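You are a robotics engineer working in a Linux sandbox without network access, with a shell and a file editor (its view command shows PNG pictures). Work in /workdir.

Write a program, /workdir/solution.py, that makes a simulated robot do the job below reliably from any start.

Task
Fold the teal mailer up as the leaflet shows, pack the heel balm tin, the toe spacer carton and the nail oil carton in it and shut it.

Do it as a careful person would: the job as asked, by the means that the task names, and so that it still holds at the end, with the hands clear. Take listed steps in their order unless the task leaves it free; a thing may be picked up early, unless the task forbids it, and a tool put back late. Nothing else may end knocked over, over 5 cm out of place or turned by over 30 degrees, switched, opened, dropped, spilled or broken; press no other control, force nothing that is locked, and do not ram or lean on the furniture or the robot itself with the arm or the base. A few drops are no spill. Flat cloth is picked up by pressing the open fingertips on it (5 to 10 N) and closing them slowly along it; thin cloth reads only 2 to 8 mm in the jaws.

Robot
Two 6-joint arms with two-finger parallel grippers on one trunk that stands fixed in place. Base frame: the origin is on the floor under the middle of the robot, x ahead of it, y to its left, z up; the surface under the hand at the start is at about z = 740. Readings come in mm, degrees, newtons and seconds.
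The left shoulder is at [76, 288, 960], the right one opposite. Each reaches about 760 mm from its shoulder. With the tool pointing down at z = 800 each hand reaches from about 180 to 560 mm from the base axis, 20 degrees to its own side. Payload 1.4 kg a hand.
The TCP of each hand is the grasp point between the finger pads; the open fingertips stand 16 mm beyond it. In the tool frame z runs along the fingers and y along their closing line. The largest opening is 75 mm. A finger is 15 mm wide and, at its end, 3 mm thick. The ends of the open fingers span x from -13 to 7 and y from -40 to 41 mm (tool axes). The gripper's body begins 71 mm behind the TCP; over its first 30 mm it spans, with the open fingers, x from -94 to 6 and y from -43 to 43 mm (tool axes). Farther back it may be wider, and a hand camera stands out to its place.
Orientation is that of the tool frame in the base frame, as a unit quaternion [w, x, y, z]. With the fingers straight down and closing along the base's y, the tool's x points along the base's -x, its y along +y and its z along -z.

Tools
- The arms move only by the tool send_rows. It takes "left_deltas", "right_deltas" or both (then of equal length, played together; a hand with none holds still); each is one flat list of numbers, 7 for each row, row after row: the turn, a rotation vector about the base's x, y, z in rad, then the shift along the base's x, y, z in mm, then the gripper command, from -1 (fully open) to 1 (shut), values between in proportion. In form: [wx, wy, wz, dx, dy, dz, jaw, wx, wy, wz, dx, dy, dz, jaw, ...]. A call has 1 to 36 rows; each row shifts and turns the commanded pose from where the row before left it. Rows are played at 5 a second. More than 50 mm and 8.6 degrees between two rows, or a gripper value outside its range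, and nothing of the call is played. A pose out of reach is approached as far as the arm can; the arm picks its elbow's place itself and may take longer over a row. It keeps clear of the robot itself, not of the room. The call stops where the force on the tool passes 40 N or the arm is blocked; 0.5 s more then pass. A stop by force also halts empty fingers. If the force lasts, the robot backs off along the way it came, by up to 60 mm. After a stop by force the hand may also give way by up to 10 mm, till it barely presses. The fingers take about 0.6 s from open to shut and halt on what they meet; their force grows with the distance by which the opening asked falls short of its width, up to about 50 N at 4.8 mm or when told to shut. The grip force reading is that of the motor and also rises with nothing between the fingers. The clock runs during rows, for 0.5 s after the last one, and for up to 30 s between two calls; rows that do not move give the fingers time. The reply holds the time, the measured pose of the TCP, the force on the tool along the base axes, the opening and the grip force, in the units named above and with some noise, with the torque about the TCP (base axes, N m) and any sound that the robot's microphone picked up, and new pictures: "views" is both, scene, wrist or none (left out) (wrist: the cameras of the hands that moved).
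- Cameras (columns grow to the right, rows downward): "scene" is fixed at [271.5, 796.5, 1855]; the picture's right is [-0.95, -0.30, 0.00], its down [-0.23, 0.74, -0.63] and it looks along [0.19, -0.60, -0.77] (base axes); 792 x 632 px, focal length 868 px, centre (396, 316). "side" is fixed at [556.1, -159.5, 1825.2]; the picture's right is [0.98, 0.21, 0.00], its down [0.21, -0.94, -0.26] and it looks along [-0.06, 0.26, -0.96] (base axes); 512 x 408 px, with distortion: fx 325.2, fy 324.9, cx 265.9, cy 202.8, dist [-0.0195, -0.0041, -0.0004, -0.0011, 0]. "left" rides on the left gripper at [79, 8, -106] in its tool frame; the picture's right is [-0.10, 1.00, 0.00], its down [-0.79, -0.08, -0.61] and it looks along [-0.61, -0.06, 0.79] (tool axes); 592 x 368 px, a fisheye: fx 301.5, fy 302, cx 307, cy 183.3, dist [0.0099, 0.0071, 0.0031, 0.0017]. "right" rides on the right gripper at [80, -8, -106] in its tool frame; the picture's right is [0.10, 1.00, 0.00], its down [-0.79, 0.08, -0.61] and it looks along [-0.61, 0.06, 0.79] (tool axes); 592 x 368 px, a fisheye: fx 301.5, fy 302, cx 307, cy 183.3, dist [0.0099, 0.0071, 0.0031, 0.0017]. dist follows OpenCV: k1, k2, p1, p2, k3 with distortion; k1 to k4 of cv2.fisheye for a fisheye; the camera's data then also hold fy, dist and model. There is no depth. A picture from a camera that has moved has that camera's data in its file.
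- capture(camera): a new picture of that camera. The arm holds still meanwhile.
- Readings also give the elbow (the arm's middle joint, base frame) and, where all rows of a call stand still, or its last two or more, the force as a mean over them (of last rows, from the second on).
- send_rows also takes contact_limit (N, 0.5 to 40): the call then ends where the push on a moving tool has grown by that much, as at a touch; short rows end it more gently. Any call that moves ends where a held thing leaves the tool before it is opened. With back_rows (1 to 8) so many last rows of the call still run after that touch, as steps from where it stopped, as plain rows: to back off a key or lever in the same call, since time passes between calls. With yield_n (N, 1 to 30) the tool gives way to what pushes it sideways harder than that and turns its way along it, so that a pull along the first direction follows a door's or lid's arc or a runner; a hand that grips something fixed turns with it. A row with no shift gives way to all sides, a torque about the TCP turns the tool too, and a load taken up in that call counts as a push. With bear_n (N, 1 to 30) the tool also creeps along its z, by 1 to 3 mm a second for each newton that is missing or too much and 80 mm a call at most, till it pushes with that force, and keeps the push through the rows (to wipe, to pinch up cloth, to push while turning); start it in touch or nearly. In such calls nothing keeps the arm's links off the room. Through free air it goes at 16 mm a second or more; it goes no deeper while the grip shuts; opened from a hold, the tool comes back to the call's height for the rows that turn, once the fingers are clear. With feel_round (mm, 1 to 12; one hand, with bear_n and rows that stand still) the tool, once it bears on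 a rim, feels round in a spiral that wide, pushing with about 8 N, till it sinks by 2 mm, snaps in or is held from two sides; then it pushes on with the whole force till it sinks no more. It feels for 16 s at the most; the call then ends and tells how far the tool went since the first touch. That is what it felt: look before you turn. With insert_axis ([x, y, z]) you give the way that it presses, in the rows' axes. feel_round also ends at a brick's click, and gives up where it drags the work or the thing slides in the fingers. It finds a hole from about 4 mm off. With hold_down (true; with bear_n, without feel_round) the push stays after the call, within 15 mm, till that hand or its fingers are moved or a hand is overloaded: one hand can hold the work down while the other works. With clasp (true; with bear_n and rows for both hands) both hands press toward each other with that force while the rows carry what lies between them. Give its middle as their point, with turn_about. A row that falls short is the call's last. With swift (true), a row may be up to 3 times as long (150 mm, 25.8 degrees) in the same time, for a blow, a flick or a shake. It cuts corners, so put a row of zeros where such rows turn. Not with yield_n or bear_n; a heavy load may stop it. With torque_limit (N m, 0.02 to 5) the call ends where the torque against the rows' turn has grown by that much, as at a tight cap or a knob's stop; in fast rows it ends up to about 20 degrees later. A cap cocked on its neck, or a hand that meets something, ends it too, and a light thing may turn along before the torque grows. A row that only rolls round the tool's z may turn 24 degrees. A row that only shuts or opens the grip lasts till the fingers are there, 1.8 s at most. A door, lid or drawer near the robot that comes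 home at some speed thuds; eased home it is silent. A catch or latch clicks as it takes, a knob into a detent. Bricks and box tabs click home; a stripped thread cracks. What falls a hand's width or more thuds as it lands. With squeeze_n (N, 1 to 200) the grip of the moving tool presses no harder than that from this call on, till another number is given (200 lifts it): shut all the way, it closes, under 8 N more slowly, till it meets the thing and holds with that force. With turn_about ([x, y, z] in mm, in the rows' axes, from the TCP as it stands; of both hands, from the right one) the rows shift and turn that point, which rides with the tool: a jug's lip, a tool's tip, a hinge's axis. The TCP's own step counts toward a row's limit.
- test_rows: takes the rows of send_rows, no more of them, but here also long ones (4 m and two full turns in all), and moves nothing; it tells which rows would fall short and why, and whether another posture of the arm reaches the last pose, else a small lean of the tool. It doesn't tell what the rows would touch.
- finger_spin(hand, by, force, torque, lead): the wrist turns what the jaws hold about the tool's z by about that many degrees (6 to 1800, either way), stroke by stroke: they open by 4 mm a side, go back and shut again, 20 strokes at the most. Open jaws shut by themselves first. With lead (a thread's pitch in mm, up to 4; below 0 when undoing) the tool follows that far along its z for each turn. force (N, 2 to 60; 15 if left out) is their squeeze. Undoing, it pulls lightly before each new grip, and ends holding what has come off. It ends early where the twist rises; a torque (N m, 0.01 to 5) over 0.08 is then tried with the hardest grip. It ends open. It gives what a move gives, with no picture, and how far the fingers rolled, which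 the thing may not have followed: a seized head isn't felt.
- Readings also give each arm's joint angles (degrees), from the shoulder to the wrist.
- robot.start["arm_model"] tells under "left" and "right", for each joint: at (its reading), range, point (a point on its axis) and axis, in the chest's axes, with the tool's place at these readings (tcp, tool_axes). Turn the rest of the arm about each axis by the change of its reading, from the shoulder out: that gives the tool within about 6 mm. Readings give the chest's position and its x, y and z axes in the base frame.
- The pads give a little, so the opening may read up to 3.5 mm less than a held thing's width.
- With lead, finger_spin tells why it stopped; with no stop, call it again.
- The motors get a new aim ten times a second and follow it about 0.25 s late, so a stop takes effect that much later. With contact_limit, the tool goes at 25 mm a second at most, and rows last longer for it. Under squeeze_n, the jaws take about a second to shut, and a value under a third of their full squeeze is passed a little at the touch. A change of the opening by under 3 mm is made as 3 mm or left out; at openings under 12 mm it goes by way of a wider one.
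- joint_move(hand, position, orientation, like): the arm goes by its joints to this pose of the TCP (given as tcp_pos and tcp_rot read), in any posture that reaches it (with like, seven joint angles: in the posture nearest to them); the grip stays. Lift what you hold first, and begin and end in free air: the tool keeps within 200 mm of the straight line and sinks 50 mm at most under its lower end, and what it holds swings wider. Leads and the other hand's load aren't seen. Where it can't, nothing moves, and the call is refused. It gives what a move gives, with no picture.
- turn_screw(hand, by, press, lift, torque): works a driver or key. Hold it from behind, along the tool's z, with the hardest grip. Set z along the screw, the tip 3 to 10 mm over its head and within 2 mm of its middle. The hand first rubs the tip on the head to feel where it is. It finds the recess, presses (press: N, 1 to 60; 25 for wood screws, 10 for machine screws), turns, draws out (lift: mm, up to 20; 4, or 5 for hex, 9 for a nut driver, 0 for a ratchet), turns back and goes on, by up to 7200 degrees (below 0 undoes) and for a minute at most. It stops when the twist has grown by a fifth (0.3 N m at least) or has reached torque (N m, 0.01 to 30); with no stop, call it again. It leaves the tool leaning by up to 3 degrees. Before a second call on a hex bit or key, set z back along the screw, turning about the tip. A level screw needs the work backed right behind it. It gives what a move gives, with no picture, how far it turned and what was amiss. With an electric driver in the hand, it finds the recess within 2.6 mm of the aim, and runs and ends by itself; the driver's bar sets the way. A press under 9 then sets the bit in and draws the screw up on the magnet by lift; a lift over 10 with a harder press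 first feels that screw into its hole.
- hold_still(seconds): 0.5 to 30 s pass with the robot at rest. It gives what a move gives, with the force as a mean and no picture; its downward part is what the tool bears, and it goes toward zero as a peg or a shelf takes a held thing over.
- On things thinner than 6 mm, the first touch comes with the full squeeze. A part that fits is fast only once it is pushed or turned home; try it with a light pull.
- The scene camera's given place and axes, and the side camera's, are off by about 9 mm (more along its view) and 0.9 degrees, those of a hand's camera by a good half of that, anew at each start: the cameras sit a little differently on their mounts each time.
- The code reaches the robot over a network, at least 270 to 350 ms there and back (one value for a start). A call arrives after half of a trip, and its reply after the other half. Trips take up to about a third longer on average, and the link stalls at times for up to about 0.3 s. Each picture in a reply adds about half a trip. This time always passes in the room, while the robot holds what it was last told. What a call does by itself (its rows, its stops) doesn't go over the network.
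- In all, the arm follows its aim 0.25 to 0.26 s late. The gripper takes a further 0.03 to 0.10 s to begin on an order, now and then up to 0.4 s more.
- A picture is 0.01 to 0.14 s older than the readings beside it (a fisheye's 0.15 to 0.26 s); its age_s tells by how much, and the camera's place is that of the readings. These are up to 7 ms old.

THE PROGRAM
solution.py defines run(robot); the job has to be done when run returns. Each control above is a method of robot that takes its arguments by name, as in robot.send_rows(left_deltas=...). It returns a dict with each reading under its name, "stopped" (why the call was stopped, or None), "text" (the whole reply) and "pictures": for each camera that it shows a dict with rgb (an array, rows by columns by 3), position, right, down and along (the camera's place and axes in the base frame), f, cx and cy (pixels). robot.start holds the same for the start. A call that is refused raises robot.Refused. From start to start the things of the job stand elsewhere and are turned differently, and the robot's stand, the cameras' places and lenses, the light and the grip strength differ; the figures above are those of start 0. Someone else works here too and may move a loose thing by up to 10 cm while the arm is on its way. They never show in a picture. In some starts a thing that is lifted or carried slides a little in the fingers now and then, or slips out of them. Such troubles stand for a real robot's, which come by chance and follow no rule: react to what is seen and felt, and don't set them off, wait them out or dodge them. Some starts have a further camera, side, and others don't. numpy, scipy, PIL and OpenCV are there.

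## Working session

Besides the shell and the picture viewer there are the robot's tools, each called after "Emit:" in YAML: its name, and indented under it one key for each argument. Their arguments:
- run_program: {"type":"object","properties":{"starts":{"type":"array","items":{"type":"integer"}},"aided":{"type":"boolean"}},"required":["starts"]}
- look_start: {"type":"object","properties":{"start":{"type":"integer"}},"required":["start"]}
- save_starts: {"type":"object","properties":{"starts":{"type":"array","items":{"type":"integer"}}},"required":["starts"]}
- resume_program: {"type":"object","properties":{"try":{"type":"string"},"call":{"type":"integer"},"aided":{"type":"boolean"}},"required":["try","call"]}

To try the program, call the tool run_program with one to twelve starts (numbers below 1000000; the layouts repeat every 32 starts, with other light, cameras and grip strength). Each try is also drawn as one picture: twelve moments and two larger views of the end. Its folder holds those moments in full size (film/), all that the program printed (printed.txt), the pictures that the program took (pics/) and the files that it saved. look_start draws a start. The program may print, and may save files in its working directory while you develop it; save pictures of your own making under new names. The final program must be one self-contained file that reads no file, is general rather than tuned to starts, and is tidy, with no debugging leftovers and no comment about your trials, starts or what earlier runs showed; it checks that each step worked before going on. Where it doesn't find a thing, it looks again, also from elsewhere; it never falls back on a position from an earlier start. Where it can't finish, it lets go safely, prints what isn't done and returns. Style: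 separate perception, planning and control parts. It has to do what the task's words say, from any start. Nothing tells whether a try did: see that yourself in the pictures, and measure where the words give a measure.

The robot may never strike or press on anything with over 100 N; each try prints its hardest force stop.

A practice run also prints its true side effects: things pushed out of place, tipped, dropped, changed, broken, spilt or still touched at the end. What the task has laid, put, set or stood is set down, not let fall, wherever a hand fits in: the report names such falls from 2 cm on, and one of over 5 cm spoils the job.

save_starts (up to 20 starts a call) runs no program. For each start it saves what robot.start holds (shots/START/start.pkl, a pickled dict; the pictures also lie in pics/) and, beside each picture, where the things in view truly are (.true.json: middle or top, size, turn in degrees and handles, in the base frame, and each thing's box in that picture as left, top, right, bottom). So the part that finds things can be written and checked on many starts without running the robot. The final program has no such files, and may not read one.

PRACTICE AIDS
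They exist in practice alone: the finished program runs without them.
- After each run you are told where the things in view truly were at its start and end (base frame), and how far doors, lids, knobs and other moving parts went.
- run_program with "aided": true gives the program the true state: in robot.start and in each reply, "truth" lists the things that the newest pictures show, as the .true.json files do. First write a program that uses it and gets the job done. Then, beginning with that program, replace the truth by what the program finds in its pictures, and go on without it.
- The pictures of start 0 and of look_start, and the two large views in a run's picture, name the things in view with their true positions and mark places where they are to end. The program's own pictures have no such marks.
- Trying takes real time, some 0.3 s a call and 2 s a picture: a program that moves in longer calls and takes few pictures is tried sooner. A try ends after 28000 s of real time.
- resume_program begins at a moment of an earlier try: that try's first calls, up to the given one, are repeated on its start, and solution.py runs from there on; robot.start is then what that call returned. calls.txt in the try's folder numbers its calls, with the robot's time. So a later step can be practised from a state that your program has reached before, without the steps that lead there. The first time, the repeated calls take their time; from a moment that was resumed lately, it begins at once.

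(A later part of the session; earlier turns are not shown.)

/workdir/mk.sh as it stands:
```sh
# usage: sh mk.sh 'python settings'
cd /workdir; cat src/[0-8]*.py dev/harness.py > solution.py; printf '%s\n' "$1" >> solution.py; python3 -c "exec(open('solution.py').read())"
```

```bash
cd /workdir && for d in runs/059_start8 runs/059_start20 runs/059_start0 runs/059_start16; do echo $d; sed -n '/= lead_tuck_in/,/look lr/p' $d/trace.txt | grep -v 'TEXT [0-9]* \[\]' | head -17 | cut -c1-110; done; for d in runs/059_start* runs/053_start*; do echo -n "$d: "; sed -n '/# shut the lid/,$p' $d/trace.txt | grep -E 'look (lr|l) ' | head -2 | sed 's/.*look l[r ]//' | tr '\n' '|' | cut -c1-170; echo; done | grep -v '^$'
```

```text
runs/059_start8
 = lead_tuck_in Lik=11@0/26 lean=22 along=22 first_tilt=40 stop_u=13 stop_v=48 stop_camera=159 side=-1 camera=
      ~371 travel r at [42 22 239] short [-0 -6 -2] w 34.2
   [373] look r 0.79 [381 110 3] err [4 -1 -0]  
      ~374 move r at [-48 22 131] short [-12 -3 -12] w 34.0
      ~376 travel l at [89 22 80] short [2 1 5] w 0.0
   [378] look l 0.87 [381 110 4] err [5 -2 -1] li=34(-1) tu=92(-3) 
      ~379 move l at [64 22 50] short [1 3 -0] w 0.0
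      ~380 move r at [-45 22 95] short [-13 -1 -30] w 34.4
      ~381 move r at [-51 22 71] short [-24 -3 -55] w 34.7
      ~382 move r at [-38 22 81] short [10 -6 7] w 45.2
      ~383 move l at [87 22 80] short [-1 3 -4] w 0.0
      ~384 move r at [-39 22 72] short [9 -5 2] w 45.2
      ~385 move r at [-52 7 117] short [-1 -7 -3] w 45.2
      ~386 travel l at [-48 255 271] short [-1 -0 -3] w 0.0
      ~387 travel r at [-83 -466 271] short [-1 1 -2] w 45.2
   [390] look lr 0.92 moved[39 -17 6] [418 93 10] err [7 -2 -1] li=51(-2) tu=60(+1) 
runs/059_start20
 = lead_tuck_in Rtrunk=10@15/27 lean=22 along=22 first_tilt=40 stop_u=13 stop_v=48 stop_camera=159 side=-1 cam
      ~324 travel r at [41 22 240] short [0 -1 -1] w 34.1
   [326] look r 0.88 [371 103 7] err [9 -15 -2] RW=91(+7) 
      ~327 move r at [-49 22 130] short [-9 -3 -7] w 34.0
      ~328 travel l at [88 22 80] short [-0 2 -2] w 0.0
   [330] look l 0.92 [371 103 7] err [8 -15 -3] li=38(-2) RW=91(+7) tu=95(+0) 
      ~331 move l at [62 22 50] short [0 0 2] w 0.0
      ~332 move r at [-48 22 92] short [-13 -2 -31] w 34.4
      ~333 move r at [-53 22 67] short [-24 -5 -53] w 34.7
      ~334 move r at [-40 22 78] short [7 -6 4] w 45.1
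      ~335 move l at [85 22 80] short [2 -1 1] w 0.0
      ~336 move r at [-41 22 69] short [7 -8 -1] w 45.0
      ~337 move r at [-54 7 114] short [2 -3 -1] w 45.1
      ~338 travel l at [-33 277 271] short [0 -1 1] w 0.0
      ~339 travel r at [-85 -444 271] short [1 -2 -0] w 45.1
   [342] look lr 0.94 moved[41 -23 9] [412 82 15] err [8 -18 -2] fr=91(-1) li=52(-2) tu=61(+2) 
 = lead_tuck_in Lik=10@0/25 lean=22 along=22 first_tilt=40 stop_u=16 stop_v=46 stop_camera=165 side=-1 camera=
runs/059_start0
 = lead_tuck_in Lik=12@0/27 lean=22 along=22 first_tilt=40 stop_u=13 stop_v=48 stop_camera=159 side=-1 camera=
      ~329 travel r at [33 22 238] short [1 -2 3] w 34.1
   [331] look r 0.88 [391 90 5] err [1 -7 -1]  
      ~332 move r at [-50 22 130] short [-9 -3 -8] w 34.1
      ~333 travel l at [88 22 80] short [-0 2 -3] w 0.0
   [335] look l 0.81 [391 90 5] err [2 -6 -1] li=40(-1) tu=89(+0) 
      ~336 move l at [63 22 50] short [0 1 0] w 0.0
      ~337 move r at [-46 22 94] short [-7 1 -8] w 34.5
      ~338 move r at [-52 22 70] short [-13 3 -13] w 32.8
      ~339 move r at [-39 22 80] short [-10 0 -3] w 44.2
      ~340 move l at [86 22 80] short [-1 -1 -4] w 0.0
      ~341 move r at [-40 22 71] short [-11 0 -12] w 44.2
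      ~342 move r at [-52 7 116] short [0 3 3] w 44.4
      ~343 travel l at [-47 282 271] short [-2 -1 -2] w 0.0
      ~344 travel r at [-98 -439 271] short [3 -2 1] w 44.4
   [347] look lr 0.93 moved[-7 -1 1] [383 88 6] err [3 -6 -1] li=77(-1) tu=99(+5) 
runs/059_start16
 = lead_tuck_in Lik=12@0/26 lean=22 along=22 first_tilt=40 stop_u=13 stop_v=48 stop_camera=159 side=-1 camera=
      ~327 travel r at [36 22 239] short [4 -4 2] w 33.6
   [329] look r 0.90 [394 89 5] err [-5 -8 -1]  
      ~330 move r at [-50 22 131] short [-11 -3 -7] w 33.6
      ~331 travel l at [88 22 80] short [-0 2 0] w 0.0
   [333] look l 0.93 [394 89 5] err [-2 -8 -1] li=38(-1) tu=91(-2) 
      ~334 move l at [63 22 50] short [-1 1 1] w 0.0
      ~335 move r at [-46 22 94] short [-10 -1 -6] w 33.9
      ~336 move r at [-52 22 69] short [-15 -1 -15] w 33.9
      ~337 move r at [-39 22 80] short [-7 -4 3] w 44.8
      ~338 move l at [86 22 80] short [2 -1 -3] w 0.0
      ~339 move r at [-40 22 71] short [-3 -2 8] w 44.8
      ~340 move r at [-53 7 116] short [-1 -4 1] w 44.5
      ~341 travel l at [-47 284 271] short [1 -1 0] w 0.0
      ~342 travel r at [-93 -437 271] short [1 5 -1] w 44.5
   [345] look lr 0.93 moved[-8 0 1] [387 89 6] err [-4 -8 -1] li=91(-2) tu=89(+23) 
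runs/059_start0: 0.81 [391 90 5] err [2 -6 -1] li=40(-1) tu=89(+0) | 0.93 moved[-7 -1 1] [383 88 6] err [3 -6 -1] li=77(-1) tu=99(+5) |
runs/059_start14: 0.89 [393 76 4] err [-7 12 1] li=38(-1) tu=92(-2) | 0.92 moved[-11 0 0] [384 75 4] err [-8 13 1] li=91(-9) |
runs/059_start16: 0.93 [394 89 5] err [-2 -8 -1] li=38(-1) tu=91(-2) | 0.93 moved[-8 0 1] [387 89 6] err [-4 -8 -1] li=91(-2) tu=89(+23) |
runs/059_start17: 0.87 [398 87 5] err [-4 4 -0] li=39(-1) LT=81(+6) tu=93(-0) | 0.91 [391 89 5] err [-3 5 -0] li=77(-0) LT=81(+6) tu=99(-7) |
runs/059_start18:  0.93 moved[-8 7 1] [430 95 0] err [-1 -2 -1]  |0.84 [430 95 0] err [-1 -1 -1] ba=91(+1) li=36(-2) tu=93(-7) |
runs/059_start20: 0.92 [371 103 7] err [8 -15 -3] li=38(-2) RW=91(+7) tu=95(+0) | 0.94 moved[41 -23 9] [412 82 15] err [8 -18 -2] fr=91(-1) li=52(-2) tu=61(+2) |
runs/059_start5: 0.93 [384 83 4] err [7 -1 -1] li=40(-1) tu=89(-8) | 0.93 moved[-9 -1 3] [376 82 6] err [6 -0 -0] li=91(-0) |
runs/059_start8: 0.87 [381 110 4] err [5 -2 -1] li=34(-1) tu=92(-3) | 0.92 moved[39 -17 6] [418 93 10] err [7 -2 -1] li=51(-2) tu=60(+1) |
runs/053_start1: 0.90 [393 74 4] err [-2 2 -1] li=42(-2) tu=97(-7) | 0.93 moved[-9 -0 1] [384 74 5] err [-2 2 -1] li=77(-1) |
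runs/053_start2: 0.88 [388 81 5] err [0 -4 -1] li=39(-2) tu=95(-9) | 0.89 moved[-15 -3 1] [378 78 5] err [-4 -4 -1] li=91(-8) tu=89(+2) |
runs/053_start22: 0.82 [405 70 1] err [-8 4 -0] li=39(-1) tu=93(-5) | 0.94 moved[-10 2 2] [396 71 2] err [-9 4 0] li=78(-1) tu=99(+7) |
runs/053_start3: 0.95 [388 103 2] err [-3 7 0] li=36(-1) tu=97(-3) | 0.91 moved[39 -19 6] [427 84 8] err [-2 7 0] fr=91(-1) li=51(-3) tu=62(+6) |
runs/053_start4: 0.91 [391 68 -2] err [-4 19 3] li=38(-1) tu=93(-1) | 0.93 moved[66 -23 15] [455 40 12] err [-2 23 3] tu=65(+0) |
runs/053_start6: 0.86 [374 106 1] err [1 5 0] li=36(-0) tu=97(-2) | 0.95 moved[39 -18 5] [412 88 5] err [2 5 0] li=52(-2) tu=60(+4) |
runs/053_start7: 
runs/053_start9: 0.86 [377 98 3] err [2 -4 -2] li=41(-2) LT=80(+7) tu=102(-15) | 0.93 moved[-11 1 2] [364 98 5] err [4 -3 -1] li=77(-0) LT=80(+7) tu=100(+6) |
```

```bash
cd /workdir && sh mk.sh "RESUME=('059_start8',369); FROM='shut'; SNAP={'lead_tuck_in':('scene','right')}; MAXTRY=1"; grep -E 'LW=|RW=' runs/059_start8/trace.txt runs/053_start3/trace.txt runs/053_start6/trace.txt runs/053_start4/trace.txt | grep -oE 'start[0-9]+|[LR]W=[0-9]+' | tr '\n' ' '
```

```text
start8 LW=90 start8 RW=92 start3 LW=91 start3 RW=92 start3 LW=90 start3 LW=90 start6 LW=91 start6 RW=86 start6 RW=89 start4 LW=91 start4 RW=91 
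```

Emit:
resume_program:
  try: "059_start8"
  call: 369
  aided: true

```text
start 8: the program ran to its end; ended at 926 s after 39 calls; force stops 0; side effects: none; picture: runs/060_start8/film.png
truly, at the start (base frame, mm): teal mailer middle [355.0, 279.0, 741.0], turned -89.0 degrees; heel balm tin middle [345.0, -125.0, 756.0], turned -76.0 degrees; teal mailer inside top [359.0, 279.0, 743.0], turned -89.0 degrees; toe spacer carton middle [421.0, -98.0, 756.0], turned -70.0 degrees; nail oil carton middle [492.0, -73.0, 757.0], turned -65.0 degrees; teal mailer front wall middle [262.0, 278.0, 741.0], turned to 0.0 degrees (shut 90.0, open 0.0); teal mailer back wall middle [448.0, 280.0, 741.0], turned to -0.0 degrees (shut 90.0, open 0.0); teal mailer left outer wall middle [353.0, 414.0, 741.0], turned to 0.0 degrees (shut 90.0, open 0.0); teal mailer left front ear middle [262.0, 405.0, 741.0], turned to 0.0 degrees (shut 90.0, open 0.0); teal mailer right outer wall middle [356.0, 144.0, 741.0], turned to 0.0 degrees (shut 90.0, open 0.0); teal mailer right front ear middle [264.0, 150.0, 741.0], turned to 0.0 degrees (shut 90.0, open 0.0); teal mailer left wall top middle [353.0, 448.0, 741.0], turned to 0.0 degrees (shut 90.0, open 0.0); teal mailer left back ear middle [445.0, 407.0, 741.0], turned to 0.0 degrees (shut 90.0, open 0.0); teal mailer right wall top middle [356.0, 109.0, 741.0], turned to 0.0 degrees (shut 90.0, open 0.0); teal mailer right back ear middle [448.0, 152.0, 741.0], turned to 0.0 degrees (shut 90.0, open 0.0); teal mailer left inner wall middle [352.0, 483.0, 741.0], turned to 0.0 degrees (shut 90.0, open 0.0)
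truly, at the end (base frame, mm): teal mailer middle [412.0, 96.0, 741.0], turned -83.0 degrees; heel balm tin middle [409.0, 92.0, 752.0], turned 24.0 degrees; teal mailer inside top [416.0, 96.0, 743.0], turned -83.0 degrees; toe spacer carton middle [420.0, 40.0, 751.0], turned -176.0 degrees; nail oil carton middle [415.0, 148.0, 752.0], turned -168.0 degrees; teal mailer left lid wing middle [398.0, 187.0, 822.0], turned to 89.9 degrees (shut 90.0, open 0.0); teal mailer left wall top middle [399.0, 195.0, 805.0], turned to 86.8 degrees (shut 90.0, open 0.0); teal mailer left front ear middle [365.0, 190.0, 771.0], turned to 89.6 degrees (shut 90.0, open 0.0); teal mailer left outer wall middle [398.0, 198.0, 773.0], turned to 89.6 degrees (shut 90.0, open 0.0); teal mailer left inner wall middle [399.0, 191.0, 774.0], turned to 92.6 degrees (shut 90.0, open 0.0); teal mailer tuck flap middle [352.0, 88.0, 865.0], turned to 60.0 degrees (shut 90.0, open 0.0); teal mailer left back ear middle [432.0, 199.0, 772.0], turned to 89.5 degrees (shut 90.0, open 0.0); teal mailer lid middle [425.0, 97.0, 841.0], turned to 52.8 degrees (shut 90.0, open 0.0); teal mailer front wall middle [351.0, 88.0, 773.0], turned to 90.7 degrees (shut 90.0, open 0.0); order board middle [419.0, -99.0, 744.0], turned -70.0 degrees; teal mailer back wall middle [473.0, 104.0, 773.0], turned to 90.3 degrees (shut 90.0, open 0.0)
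truly, parts that move: teal mailer front wall turns from 90 (shut) to 0 (open) degrees: 0 at the start, 0 to 144.3 on the way, 90.7 at the end; teal mailer back wall turns from 90 (shut) to 0 (open) degrees: -0 at the start, -0 to 160.3 on the way, 90.3 at the end; teal mailer left outer wall turns from 90 (shut) to 0 (open) degrees: 0 at the start, 0 to 90.4 on the way, 89.6 at the end; teal mailer left front ear turns from 90 (shut) to 0 (open) degrees: 0 at the start, -13.3 to 163.2 on the way, 89.6 at the end; teal mailer right outer wall turns from 90 (shut) to 0 (open) degrees: 0 at the start, 0 to 90.4 on the way, 89.6 at the end; teal mailer right front ear turns from 90 (shut) to 0 (open) degrees: 0 at the start, -13.3 to 169.4 on the way, 89.6 at the end; teal mailer left wall top turns from 90 (shut) to 0 (open) degrees: 0 at the start, 0 to 98.2 on the way, 86.8 at the end; teal mailer left back ear turns from 90 (shut) to 0 (open) degrees: 0 at the start, -66.9 to 159.2 on the way, 89.5 at the end
stopped
wall 21:22:28 21:24:05 calls 408 time 924.5 real 97
```

```bash
cd /workdir && cat runs/060_start8/trace.txt | cut -c1-130 | head -24
```

```text
   [372] look lr 0.83 [381 110 4] err [4 -1 -1]  
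# shut the lid @372 t=875 real=4
 = lead_tuck_in Lik=11@0/26 lean=22 along=22 first_tilt=40 stop_u=13 stop_v=48 stop_camera=159 side=-1 camera=-1 
      ~374 travel r at [42 22 239] short [-1 -6 -2] w 34.2
   [376] look r 0.80 [381 110 3] err [4 -1 -0]  
      ~377 move r at [-49 22 131] short [-10 -1 -9] w 34.0
   [379] peek [381 110 4] err [4 -1 -1] li=36(+10) tu=92(-10) 
      ~380 travel l at [89 22 80] short [2 1 4] w 0.0
   [382] look l 0.86 [381 110 4] err [5 -1 -1]  
      ~383 move l at [64 22 50] short [1 2 0] w 0.0
   [385] peek [381 110 4] err [5 -1 -1]  
      ~386 move r at [-45 22 95] short [-13 0 -30] w 34.4
   [388] peek [381 110 3] err [6 -1 -0] li=40(+17) tu=113(+5) 
      ~389 move r at [-52 22 70] short [-22 -3 -53] w 34.7
   [391] peek [381 110 3] err [6 -1 0]  
      ~392 move r at [-38 22 81] short [7 -4 5] w 45.4
   [394] peek [391 117 -2] err [-5 -8 4] li=84(-4) tu=61(+37) 
      ~395 move l at [87 22 80] short [1 0 -2] w 0.0
   [397] peek [391 117 -2] err [-5 -8 4]  
      ~398 move r at [-39 22 72] short [6 -4 1] w 45.2
   [400] peek [391 117 -2] err [-5 -8 4] tu=53(+41) 
      ~401 move r at [-52 7 117] short [-1 -4 -3] w 45.4
   [403] peek [392 117 -2] err [-6 -8 4] li=58(+27) 
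      ~404 travel l at [-48 255 271] short [2 1 -4] w 0.0
```

```bash
cd /workdir && ls && cp -r src src_ctx12 2>/dev/null; wc -l src/*.py; ls runs 2>/dev/null | tail -12; cat mk.sh last.sh
```

```text
dev
last.sh
mk.sh
pics
runs
shots
solution.py
src
src_ctx11
src_ctx7
src_ctx8
src_ctx9
start0
tab.py
v
    98 src/10_geom.py
   116 src/20_arm.py
   144 src/30_mailer.py
   266 src/40_sight.py
   134 src/42_sight2.py
   111 src/44_things.py
   342 src/50_plan.py
    68 src/52_places.py
   440 src/55_moves.py
   189 src/56_moves2.py
   258 src/60_control.py
   312 src/70_job.py
     7 src/90_main.py
  2485 total
056_start1
057_start1
058_start7
059_start0
059_start14
059_start16
059_start17
059_start18
059_start20
059_start5
059_start8
060_start8
# usage: sh mk.sh 'python settings'
cd /workdir; cat src/[0-8]*.py dev/harness.py > solution.py; printf '%s\n' "$1" >> solution.py; python3 -c "exec(open('solution.py').read())"
cd /workdir; for D in $(ls -d runs/${1}_start${2:-*}); do echo $D; grep -v '^      ~' $D/trace.txt | sed 's/.stops so far[^]]*//' | cut -c1-${W:-150}; done
```

```bash
cd /workdir && cat src/70_job.py src/90_main.py
```

```text
# ======================================================================
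# The job: which step is due, and whether it has worked
# ======================================================================

LOOKOUTS = [vec(swing, *arm, 90, 0) for arm in ((5, 90, 82), (25, 65, 70)) for swing in (10, 45, -20)]
UPRIGHT, SQUARE_WING, BENT_TUCK = 72., 79., 46.
REACH = 685.


def sweep_postures(*values):
    return dict(zip(fold_front_ear.limits, values))


class Job:
    def __init__(self, hands):
        self.m, self.box = hands, hands.box
        self.toe = Item('toe spacer carton', 'orange', (38, 21), 17., 8.)
        self.nail = Item('nail oil carton', 'purple', (42, 15), 18., 8.)
        self.tin = Item('heel balm tin', 'green', (25, 25), 17., 10.)
        self.items, self.board = (self.toe, self.nail, self.tin), Item('board', 'wood', (120, 65), 8.)
        self.floorplan, self.stowed, self.count = None, {}, collections.Counter()

    def steps(self):
        """The leaflet's steps: name, the test whether it is done, and what brings it nearer."""
        def folded(name, angle):
            return lambda: self.box[name] > angle

        yield 'find the things', lambda: self.floorplan is not None, self.survey
        yield 'fold up the front wall', folded('front', UPRIGHT), self.front_wall
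        yield 'fold up the back wall', self.back_stands, self.back_wall
        for side in (1, -1):
            yield f'fold in the {FLANK[side]} ears', partial(self.ears_in, side), partial(self.side_wall, side)
        for side in (-1, 1):
            yield f'lock the {FLANK[side]} side wall', partial(self.locked, side), partial(self.side_wall, side)
        for item in self.items:
            yield f'pack the {item.name}', partial(self.packed, item), partial(self.pack, item)
        for side in (1, -1):
            yield f'bend the {FLANK[side]} wing', folded(FLANK[side] + ' wing', SQUARE_WING), partial(self.wing, side)
        yield 'bend the tuck', folded('tuck', BENT_TUCK), self.tuck
        yield 'shut the lid', self.is_shut, self.lid

    def work(self):
        """Goes through the steps in their order; gives the names of those that are not done."""
        steps = list(self.steps())
        for number, (name, done, advance) in enumerate(steps):
            for _ in range(12):
                if done():
                    break
                try:
                    advance()
                    self.stand_back()
                except Trouble as trouble:
                    print(f'{name}: {trouble}')
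                    self.recover()
            if not done():
                self.give_up()
                return [step[0] for step in steps[number:]]
        return []

    def give_up(self):
        """Lays back what the right hand carries, and takes both hands away."""
        load = self.m.load
        try:
            if load:
                set_down(self.m, load.item.bottom * Z, 70., load.flip, frame=load.item.place)
        except Trouble as trouble:
            print(f'laying back the {load.item.name}: {trouble}')
        self.recover()

    def stand_back(self):
        """Parks the free hands and looks at the mailer, if need be also from elsewhere."""
        free = [hand for hand in SIDE if hand not in self.m.grips]
        for q in [PARK] + LOOKOUTS[:1]:
            for hand in free:
                self.m.park(hand, q)
            if self.m.observe(*SIDE):
                for item, place in self.stowed.items():
                    item.place = self.box.place + rz(self.box.place[2]) @ place
                return
        raise Trouble('the mailer is not seen')

    def recover(self):
        """Takes both hands off the mailer and looks at it."""
        m = self.m
        for _ in range(3):
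            try:
                m.relax()
                for hand in sorted(SIDE, key=lambda h: h in m.grips):
                    m.withdraw(hand)
                return self.stand_back()
            except Trouble as trouble:
                print(f'letting go: {trouble}')
                m.observe(*SIDE)

    def attempt(self, move, options, least):
        """Makes a move in the best way near one of the options, if that leaves enough room."""
        choice, room = tune(self.m, move, options)
        if room >= least:
            move(self.m, **choice)
        return room >= least

    def perform(self, move, *options, **fixed):
        if not self.attempt(move, [{**option, **fixed} for option in options or [{}]], -25.):
            raise Trouble('there is no room to ' + move.__name__.replace('_', ' '))

    def harder(self, name, first, step, last):
        """A value that grows each time the same fold has to be made again."""
        self.count[name] += 1
        return min(first + step * (self.count[name] - 1), last)

    # Finding things

    def survey(self):
        m = self.m
        self.stand_back()
        for item in self.items:
            if not self.locate(item):
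                raise Trouble(f'the {item.name} is not seen')
        middle = np.mean([item.place[:2] for item in self.items], 0)
        self.find_board([(*spot, item.place[2] + 90.) for item in (self.toe, self.nail) for spot in (middle, item.place[:2])])
        near, _ = table_edge(m.pictures, m.sight.mean, self.box.place[0] - 50.)
        self.floorplan = Floorplan(near, max(np.vstack(self.box.outlines())[:, 0].max() + 25., 700.))

    def find_board(self, seeds):
        self.board.place, _ = find_thing(self.m.pictures, self.m.sight.mean, self.board, seeds, 25.)
        self.m.blocks = [self.board, *self.items]

    def spot(self, item):
        """Searches the latest pictures for an item; tells whether they show it."""
        pictures, state = self.m.pictures, self.m.sight.mean
        seeds = [(*spot, 0.) for spot in strongest_spots(pictures, state, item.colour, item.top, 32, 3)]
        place, agreement = find_thing(pictures, state, item, seeds, 12.)
        if agreement >= .2:
            self.note(item, place)
        return agreement >= .2

    def note(self, item, place):
        item.place = place
        self.stowed.pop(item, None)
        if self.box.locked and self.box.holds(item):
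            item.top, self.stowed[item] = item.height + CARD, self.box.relative(place)
        else:
            on_board = self.floorplan is None or self.board.gap(frame_of(place)[1]) == 0.
            item.top = item.height + self.board.top * on_board

    def locate(self, item):
        """Looks for an item, if need be also from elsewhere; tells whether it is seen."""
        for q in LOOKOUTS:
            if self.spot(item):
                return True
            self.m.park('right', q)
            self.m.observe('right')
        return self.spot(item)

    # Moving and holding the mailer

    def bring(self, station, exactly=False):
        """Slides the mailer toward the best place for a station; tells whether that was needed."""
        fuss = .5 if exactly else (.5 if self.m.grips else 1.2) * (1. + .25 * self.count[station])
        goal = self.floorplan.better_place(self.m, station, fuss)
        if goal is None or (np.abs(goal - self.box.place) < fuss * vec(8., 8., 3.)).all():
            return False
        self.count[station] += 1
        route = self.floorplan.route(self.m, goal)
        for hand in list(self.m.grips):
            if not self.attempt(slide, [dict(hand=hand, route=route)], -8.):
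                self.free(hand)
            return True
        for count, least in ((8, 4.), (6, 4.), (4, 4.), (3, -10.)):
            options = [dict(hand=hand, camera=camera, along=along, route=route[:count])
                       for along in (0, -55, 55) for camera in (1, -1) for hand in SIDE]
            if self.attempt(carry, options, least):
                return True
        raise Trouble('no hand can slide the mailer')

    def free(self, *hands):
        for hand in hands:
            release(self.m, hand)
            self.m.park(hand)

    # The folds

    def front_wall(self):
        if self.box['front'] < 14.:
            inset = (4., 1.5, 6.)[self.count['pry'] % 3]
            options = [dict(hand=hand, camera=camera, along=along, inset=inset)
                       for hand in SIDE for camera in (1, -1) for along in (-50, 50)]
            if self.attempt(pry_up, options, -3. * self.count['drag']):
                self.count['pry'] += 1
            else:
                self.drag()
        elif not self.bring(FOR_END_WALLS):
            self.perform(set_front_wall, hand='left', camera=1, angle=self.harder('front', 150., 5., 160.))

    def drag(self):
        _, y, yaw = self.box.place
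        self.count['drag'] += 1
        goal = self.floorplan.better_place(self.m, Station((405, np.clip(y, 60, 260), yaw), (20, 80, .1)), -1.)
        self.perform(drag_blank, *(dict(hand=hand, camera=camera) for camera in (180, 90, 270) for hand in SIDE),
                     route=self.floorplan.route(self.m, goal))

    def back_stands(self):
        return self.box['back'] > max(86.5 - 2. * self.count['back'], UPRIGHT)

    def back_wall(self):
        if 'right' not in self.m.grips:
            if self.bring(FOR_END_WALLS):
                return
            self.perform(pin_for_lid)
        if self.box['back'] + .6 * self.box['lid'] < 10.:
            return self.perform(lift_lid, push=self.harder('lift', 8., 1., 11.))
        self.perform(set_back_wall, angle=self.harder('back', 157., 3., 163.))

    def open_ears(self, side):
        return [end for end in ('front', 'back') if self.box[f'{FLANK[side]} {end} ear'] < UPRIGHT]

    def ears_in(self, side):
        return not self.open_ears(side)

    def locked(self, side):
        return FLANK[side] + ' outer' in self.box.locked

    def side_wall(self, side):
        hand, holder = FLANK[side], FLANK[-side]
        if self.m.clicks and self.box[hand + ' outer'] > 75. and self.box[hand + ' top'] + self.box[hand + ' inner'] > 160.:
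            self.m.clicks = 0
            return note_locked(self.box, side)
        self.free(hand)
        if (side < 0 or holder not in self.m.grips) and self.bring(FOR_SIDE_WALLS):
            return
        if holder not in self.m.grips:
            self.perform(hold, hand=holder, camera=-side, lean=30., along=-side * 63., tilt=11.)
        raised = self.box[hand + ' outer'] > 25.
        if not raised and self.open_ears(side):
            for end in self.open_ears(side):
                self.perform({'front': fold_front_ear, 'back': fold_back_ear}[end], side=side,
                             angle=self.harder((end, side), 159., 5., 169.))
        elif self.box['back'] < (86. if raised else 80.) - self.count['stand']:
            self.perform(stand_back_wall, side=side, push=self.harder('stand', 3.5, 1., 6.))
        else:
            self.perform(roll_side_wall if raised else raise_side_wall, side=side)

    def packed(self, item):
        """Whether an item lies in the mailer, clear of where the tuck and the wings will go."""
        if item not in self.stowed:
            return False
        u, v, yaw = self.stowed[item]
        extent = item.half if item.round else np.abs(rz(yaw)[:2, :2]) @ item.half
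        return (u - extent[0] > -51. and abs(v) + extent[1] < 86.) or self.count[item] > 2

    def slot(self, item):
        """Where along the mailer an item goes: the cartons to the sides, the tin between them."""
        if item is not self.tin:
            return -53. if item is self.toe else 53.
        return np.mean([place[1] - np.sign(place[1]) * other.half[1] for other, place in self.stowed.items()
                        if other is not item])

    def pack(self, item):
        m, v = self.m, self.slot(item)
        facings = (-90, -135, 180) if item.round else (180,)
        if m.load:
            self.perform(put_in, *(dict(facing=facing) for facing in facings), v=v)
        else:
            if self.bring(FOR_THE_LID):
                return
            if m.grips:
                return self.free(*SIDE)
            if not self.locate(item):
                raise Trouble(f'the {item.name} is not seen')
            self.find_board([self.board.place])
            if self.packed(item):
                return
            if np.linalg.norm((item.place - shoulder('right'))[:2]) > REACH and not self.count['board']:
                self.perform(draw_board, board=self.board)
                self.count['board'] += 1
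                return
            self.perform(pack, *(dict(flip=flip, facing=facing, lean=lean) for facing in facings
                                 for lean in ((20, 38) if item.round else (38,))
                                 for flip in range(0, 360, 30 if item.round else 180)), item=item, v=v)
        self.count[item] += 1
        self.note(item, self.box.place + rz(self.box.place[2]) @ (v * Y))
        m.blocks = [self.board, *self.items]
        self.stand_back()
        self.locate(item)

    def perform_on_lid(self, move, **choice):
        """Makes a move at the lid, or first slides the mailer to where there is room for it."""
        if self.bring(FOR_THE_LID):
            return
        if not self.attempt(move, [choice], 0.):
            if self.bring(FOR_THE_LID, exactly=True):
                return
            self.perform(move, choice)
        self.count[move, choice['side']] += 1

    def wing(self, side):
        postures = sweep_postures(*{1: (3, 33, 220, -53, -15, 249), -1: (-1, 46, 144, -53, 27, 257)}[side])
        self.perform_on_lid(fold_wing, **postures, side=side, camera=-side,
                            angle=min(169. + 3. * self.count[fold_wing, side], 175.))

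    def tuck(self):
        self.perform_on_lid(fold_tuck, side=-1, camera=-1, angle=min(115. + 6. * self.count[fold_tuck, -1], 127.))

    def lid(self):
        if self.box['lid'] < 68.:
            self.perform_on_lid(lead_tuck_in, side=-1, camera=-1)
        else:
            self.perform(press_lid, dict(hand='right'), dict(hand='left'))
            self.count['press'] += 1

    def is_shut(self):
        return self.count['press'] > 0 and self.box['lid'] > 79. and self.box['tuck'] > 75.


def run(robot):
    hands = Hands(robot, Sight())
    hands.first_look()
    undone = Job(hands).work()
    print('Not done: ' + ', '.join(undone) if undone else 'The mailer is packed and shut.')
```

```bash
cd /workdir && cat src/60_control.py
```

```text
# ======================================================================
# Control: the real arms
# ======================================================================

JOINT_FRICTION = vec(.3, .65, .45, .3, .4, .4)           # degrees of lag
FLEX = 0.25                                              # mm per N that the readings don't show
HARDEST_GRIP = 200.


def row_between(last, command):
    p, R, jaw = command
    return np.r_[np.radians(turn_of(R @ last[1].T)), p - last[0], jaw]


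class Hands(Mover):
    """Moves the soft arms along waypoints, making up for friction, load and offsets."""

    def __init__(self, robot, sight):
        super().__init__(Mailer(FOR_SIDE_WALLS.ideal), {}, [])
        self.robot, self.sight, self.reading = robot, sight, robot.start
        self.commanded, self.aim, self.lag, self.trim = {}, {}, {}, {}
        self.clicks, self.touched, self.pictures = 0, False, []
        for hand in SIDE:
            self.start_afresh(hand)

    def first_look(self):
        self.pictures = [Picture(camera, self.reading['pictures'][camera], self.reading) for camera in MOUNT]
        for picture in self.pictures[1:]:
            self.sight.calibrate_mount(picture)
        self.sight.update(self.pictures, self.box, True)
        self.restate()

    def read_pose(self, hand):
        return tool_pose(self.reading, hand)

    def read_joints(self, hand):
        return inverse(hand, *self.read_pose(hand))[0]

    def start_afresh(self, hand):
        """Takes the measured pose for the commanded one."""
        self.commanded[hand] = self.read_pose(hand)
        self.aim[hand] = self.read_joints(hand)
        self.lag[hand], self.trim[hand] = np.zeros(6), np.zeros(6)
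        self.stance[hand] = free_way(hand, self.aim[hand] + self.sight.offsets[hand],
                                     self.reading[hand + '_width'])

    def restate(self):
        """Brings the stances in line with what is now known of the joints' offsets."""
        for hand, way in self.stance.items():
            *_, p, way.R = forward(hand, self.aim[hand] + self.sight.offsets[hand])
            way.at = p + way.R @ way.point

    def command_for(self, hand, q, jaw, push=0.):
        """The pose and grip to command for the arm to get to the true joint angles q."""
        aim = q - self.sight.offsets[hand]
        self.lag[hand] = np.clip(self.lag[hand] + 3. * (aim - self.aim[hand]),
                                 -JOINT_FRICTION, JOINT_FRICTION)
        self.aim[hand] = aim
        asked = np.clip(aim + self.lag[hand] + self.trim[hand] + push, JOINT_LOW + .3, JOINT_HIGH - .3)
        return *forward(hand, asked)[4:], jaw

    def in_rows(self, commands):
        """Each hand's list of commands, filled in so that one row leads from each to the next."""
        filled, last = {hand: [] for hand in commands}, dict(self.commanded)
        for poses in zip(*commands.values()):
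            rows = {hand: row_between(last[hand], pose) for hand, pose in zip(commands, poses)}
            count = 1 + int(max(max(np.linalg.norm(row[:3]) / .146, np.linalg.norm(row[3:6]) / 48.) for row in rows.values()))
            for hand, row in rows.items():
                p, R, *_ = last[hand]
                filled[hand] += [(p + share * row[3:6], rotation(share * np.degrees(row[:3])) @ R, row[6])
                                 for share in np.arange(1., count + 1.) / count]
                last[hand] = filled[hand][-1]
        return filled

    def play(self, commands, options):
        """One call.  Gives how many commands were played, and by how much each hand fell short of the last."""
        deltas = {hand + '_deltas': np.ravel(list(map(row_between, [self.commanded[hand]] + poses, poses[:36]))).tolist()
                  for hand, poses in commands.items()}
        self.reading = self.robot.send_rows(**deltas, views='none', **options)
        text, stopped = self.reading['text'], self.reading['stopped']
        self.clicks += text.count('click')
        short = {hand: float(mm) for hand, mm in re.findall(r'(left|right) hand out of reach.*short by ([\d.]+)', text)}
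        last_row = re.search(r'row (\d+)', text) if stopped or short else None
        count = int(last_row.group(1)) if last_row else 36
        self.commanded.update({hand: poses[:count][-1][:2] for hand, poses in commands.items()})
        return count, short

    def send(self, commands, **options):
        """Plays commands.  A slight shortfall, or card that slides out of the fingers, is no reason to break off."""
        mishaps = 0
        while any(commands.values()):
            commands = self.in_rows(commands)
            count, short = self.play(commands, options)
            stopped = self.reading['stopped']
            mishaps += bool(stopped or short)
            commands = {hand: poses[count:] for hand, poses in commands.items()}
            if mishaps > 6 or max(short.values(), default=0.) > 20. or stopped and (self.load or 'left the tool' not in stopped):
                for hand in SIDE if stopped else short:
                    self.start_afresh(hand)
                if stopped and 'left the tool' in stopped:
                    self.load = None
                raise Trouble(f"the {' and '.join(commands)} arm was stopped: {stopped or 'out of reach'}")
            if stopped:
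                length = max(map(len, commands.values()))
                again = {hand: [(*self.commanded[hand], self.jaw(hand))] for hand in SIDE}
                commands = {hand: again[hand] + commands.get(hand, again[hand] * length) for hand in SIDE}
            for hand in SIDE if stopped else short:
                self.commanded[hand] = self.read_pose(hand)

    def move(self, hand, *ways, still=0, squeeze=None, brace=0.):
        """With brace, the other hand meets that share of the level push as it comes."""
        commands, forces, self.touched = {hand: []}, [], True
        for way in ways:
            track, _ = self.advance(hand, way)
            postures, _ = inverse(hand, track.p, track.R)
            pushes = wind_up(hand, postures, track.point, track.force)
            commands[hand] += [self.command_for(hand, q, self.jaw(hand, opening), push)
                               for q, push, opening in zip(postures, pushes, track.opening)]
            forces += list(track.force)
        if brace:
            other = OTHER[hand]
            way, q = self.stance[other], self.aim[other] + self.sight.offsets[other]
            pushes = wind_up(other, q[None], way.point[None], way.force - brace * np.array(forces) * (X + Y))
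            commands[other] = [self.command_for(other, q, self.jaw(other), push) for push in pushes]
        self.send({h: c + c[-1:] * still for h, c in commands.items()},
                  **({'squeeze_n': squeeze} if squeeze else {}))

    def jaw(self, hand, opening=None):
        way = self.stance[hand]
        opening = way.opening if opening is None else opening
        return 1. if way.shut else float(np.clip(1. - 2. * opening / OPEN, -1., 1.))

    def travel(self, hand, goal):
        """Goes through free air to a full waypoint."""
        q_to, _ = inverse(hand, goal.tcp(), goal.R)
        route = free_route(self, hand, self.aim[hand] + self.sight.offsets[hand], q_to,
                           max(goal.opening, self.stance[hand].opening), 45. * bool(self.load))
        self.stance[hand] = goal
        commands = []
        for a, b in zip(route, route[1:]):
            fine = a + np.linspace(0., 1., 9)[:, None] * (b - a)
            *_, p, R = forward(hand, fine)
            count = max(8. * np.linalg.norm(np.diff(p, axis=0), axis=1).max() / 42.,
                        8. * max(np.linalg.norm(turn_of(m)) for m in R[1:] @ transposed(R[:-1])) / 7.6)
            for share in np.arange(1., int(count) + 2.) / (int(count) + 1.):
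                commands.append(self.command_for(hand, a + share * (b - a), self.jaw(hand)))
        self.send({hand: commands + commands[-1:] * 2})
        if np.abs(self.aim[hand] - self.read_joints(hand)).max() > 1.5:
            self.send({hand: commands[-1:] * 3})
        error = np.clip(self.aim[hand] - self.read_joints(hand), -1.5, 1.5)
        self.trim[hand] += error - np.clip(error, -.3, .3)

    def reach(self, hand, way):
        self.travel(hand, way.following(free_way(hand, PARK, self.stance[hand].opening), self.box.place))

    def is_at(self, hand, q):
        return np.abs(self.aim[hand] + self.sight.offsets[hand] - q).max() < 6.

    def park(self, hand, q=PARK):
        goal = free_way(hand, q, self.stance[hand].opening)
        goal.shut = self.stance[hand].shut
        if not self.is_at(hand, q):
            self.travel(hand, goal)

    def relax(self):
        for hand in sorted(SIDE, key=lambda h: h in self.grips):
            if self.stance[hand].force.any():
                self.move(hand, Way(force=NO_FORCE), still=1)

    def withdraw(self, hand):
        """Lets go of the mailer and backs away; an item stays in the fingers."""
        if self.is_at(hand, PARK):
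            return
        width = self.reading[hand + '_width']
        self.grips.pop(hand, None)
        if hand == 'right' and self.load and abs(width - self.load.width) > 7.:
            self.load = None
        if hand == 'right' and self.load:
            self.stance[hand].shut = True
        elif .3 < width < 24. or self.stance[hand].shut:
            self.move(hand, Way(opening=min(width + 24., OPEN), shut=False, rows=4))
        back_away(self, **tune(self, back_away, [dict(hand=hand)], trials=40)[0])

    def shortfall(self, hand):
        """From where the hand's tool point truly is to where it is to be."""
        way = self.stance[hand]
        *_, p, R = forward(hand, self.read_joints(hand) + self.sight.offsets[hand])
        return way.at - (p + R @ way.point - FLEX * way.force)

    def push_home(self, hand, direction, most=14.):
        """Pushes harder until the tool point has got as far as it is to go in this direction."""
        turn, _ = frame_of(self.box.place)
        for _ in range(7):
            missing = self.shortfall(hand) @ turn @ direction
            force = self.stance[hand].force @ turn
            if missing < 1. or force @ direction >= most:
                break
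            self.move(hand, Way(force=force + direction * min(0.4 * missing + .3, 3.)), still=1)

    def check_home(self, hand, direction, name):
        missing = self.shortfall(hand) @ frame_of(self.box.place)[0] @ direction
        if missing > 5.:
            raise Trouble(f'{name} stops {missing:.0f} mm short')

    def until_clicks(self, count, attempts):
        """Hands out the attempts until so many clicks have been heard since the last time."""
        for attempt in attempts:
            if self.clicks >= count:
                break
            yield attempt
        if self.clicks < count:
            raise Trouble('the tabs do not click home')
        self.clicks = 0

    def check_grip(self, hand, low, high):
        width = self.reading[hand + '_width']
        if not low <= width <= high:
            raise Trouble(f'the {hand} fingers stand {width:.0f} mm apart, not {low:.0f} to {high:.0f}')

    def imagine(self, folds):
        pass

    def photograph(self, *cameras):
        return [Picture(camera, self.robot.capture(camera=camera)['pictures'][camera], self.reading)
                for camera in cameras]

    def observe(self, *hands):
        """Takes new pictures and finds the mailer in them; tells whether they show it."""
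        self.pictures = self.photograph('scene', *hands)
        seen = self.sight.update(self.pictures, self.box, self.touched)
        self.touched = not seen
        self.restate()
        return seen

    def look(self, hand):
        """The last look before a hand touches the mailer."""
        expected = self.box.place
        if not self.observe(hand):
            raise Trouble('the mailer is not seen')
        check_unmoved('mailer', expected, self.box.place, 25., 10.)

    def look_at(self, item):
        """The last look before the right hand takes an item."""
        pictures, expected = self.photograph('right'), item.place
        self.sight.prepare(pictures)
        self.restate()
        place, agreement = find_thing(pictures, self.sight.mean, item, [expected], 10., 6. * (not item.round))
        if agreement < .2:
            raise Trouble(f'the {item.name} is not where it was')
        item.place = place
        check_unmoved(item.name, expected, place, 40., 16.)


def check_unmoved(name, expected, found, shift, turn):
    if np.linalg.norm((found - expected)[:2]) > shift or abs(wrap(found[2] - expected[2])) > turn:
        raise Trouble(f'the {name} has moved')
```

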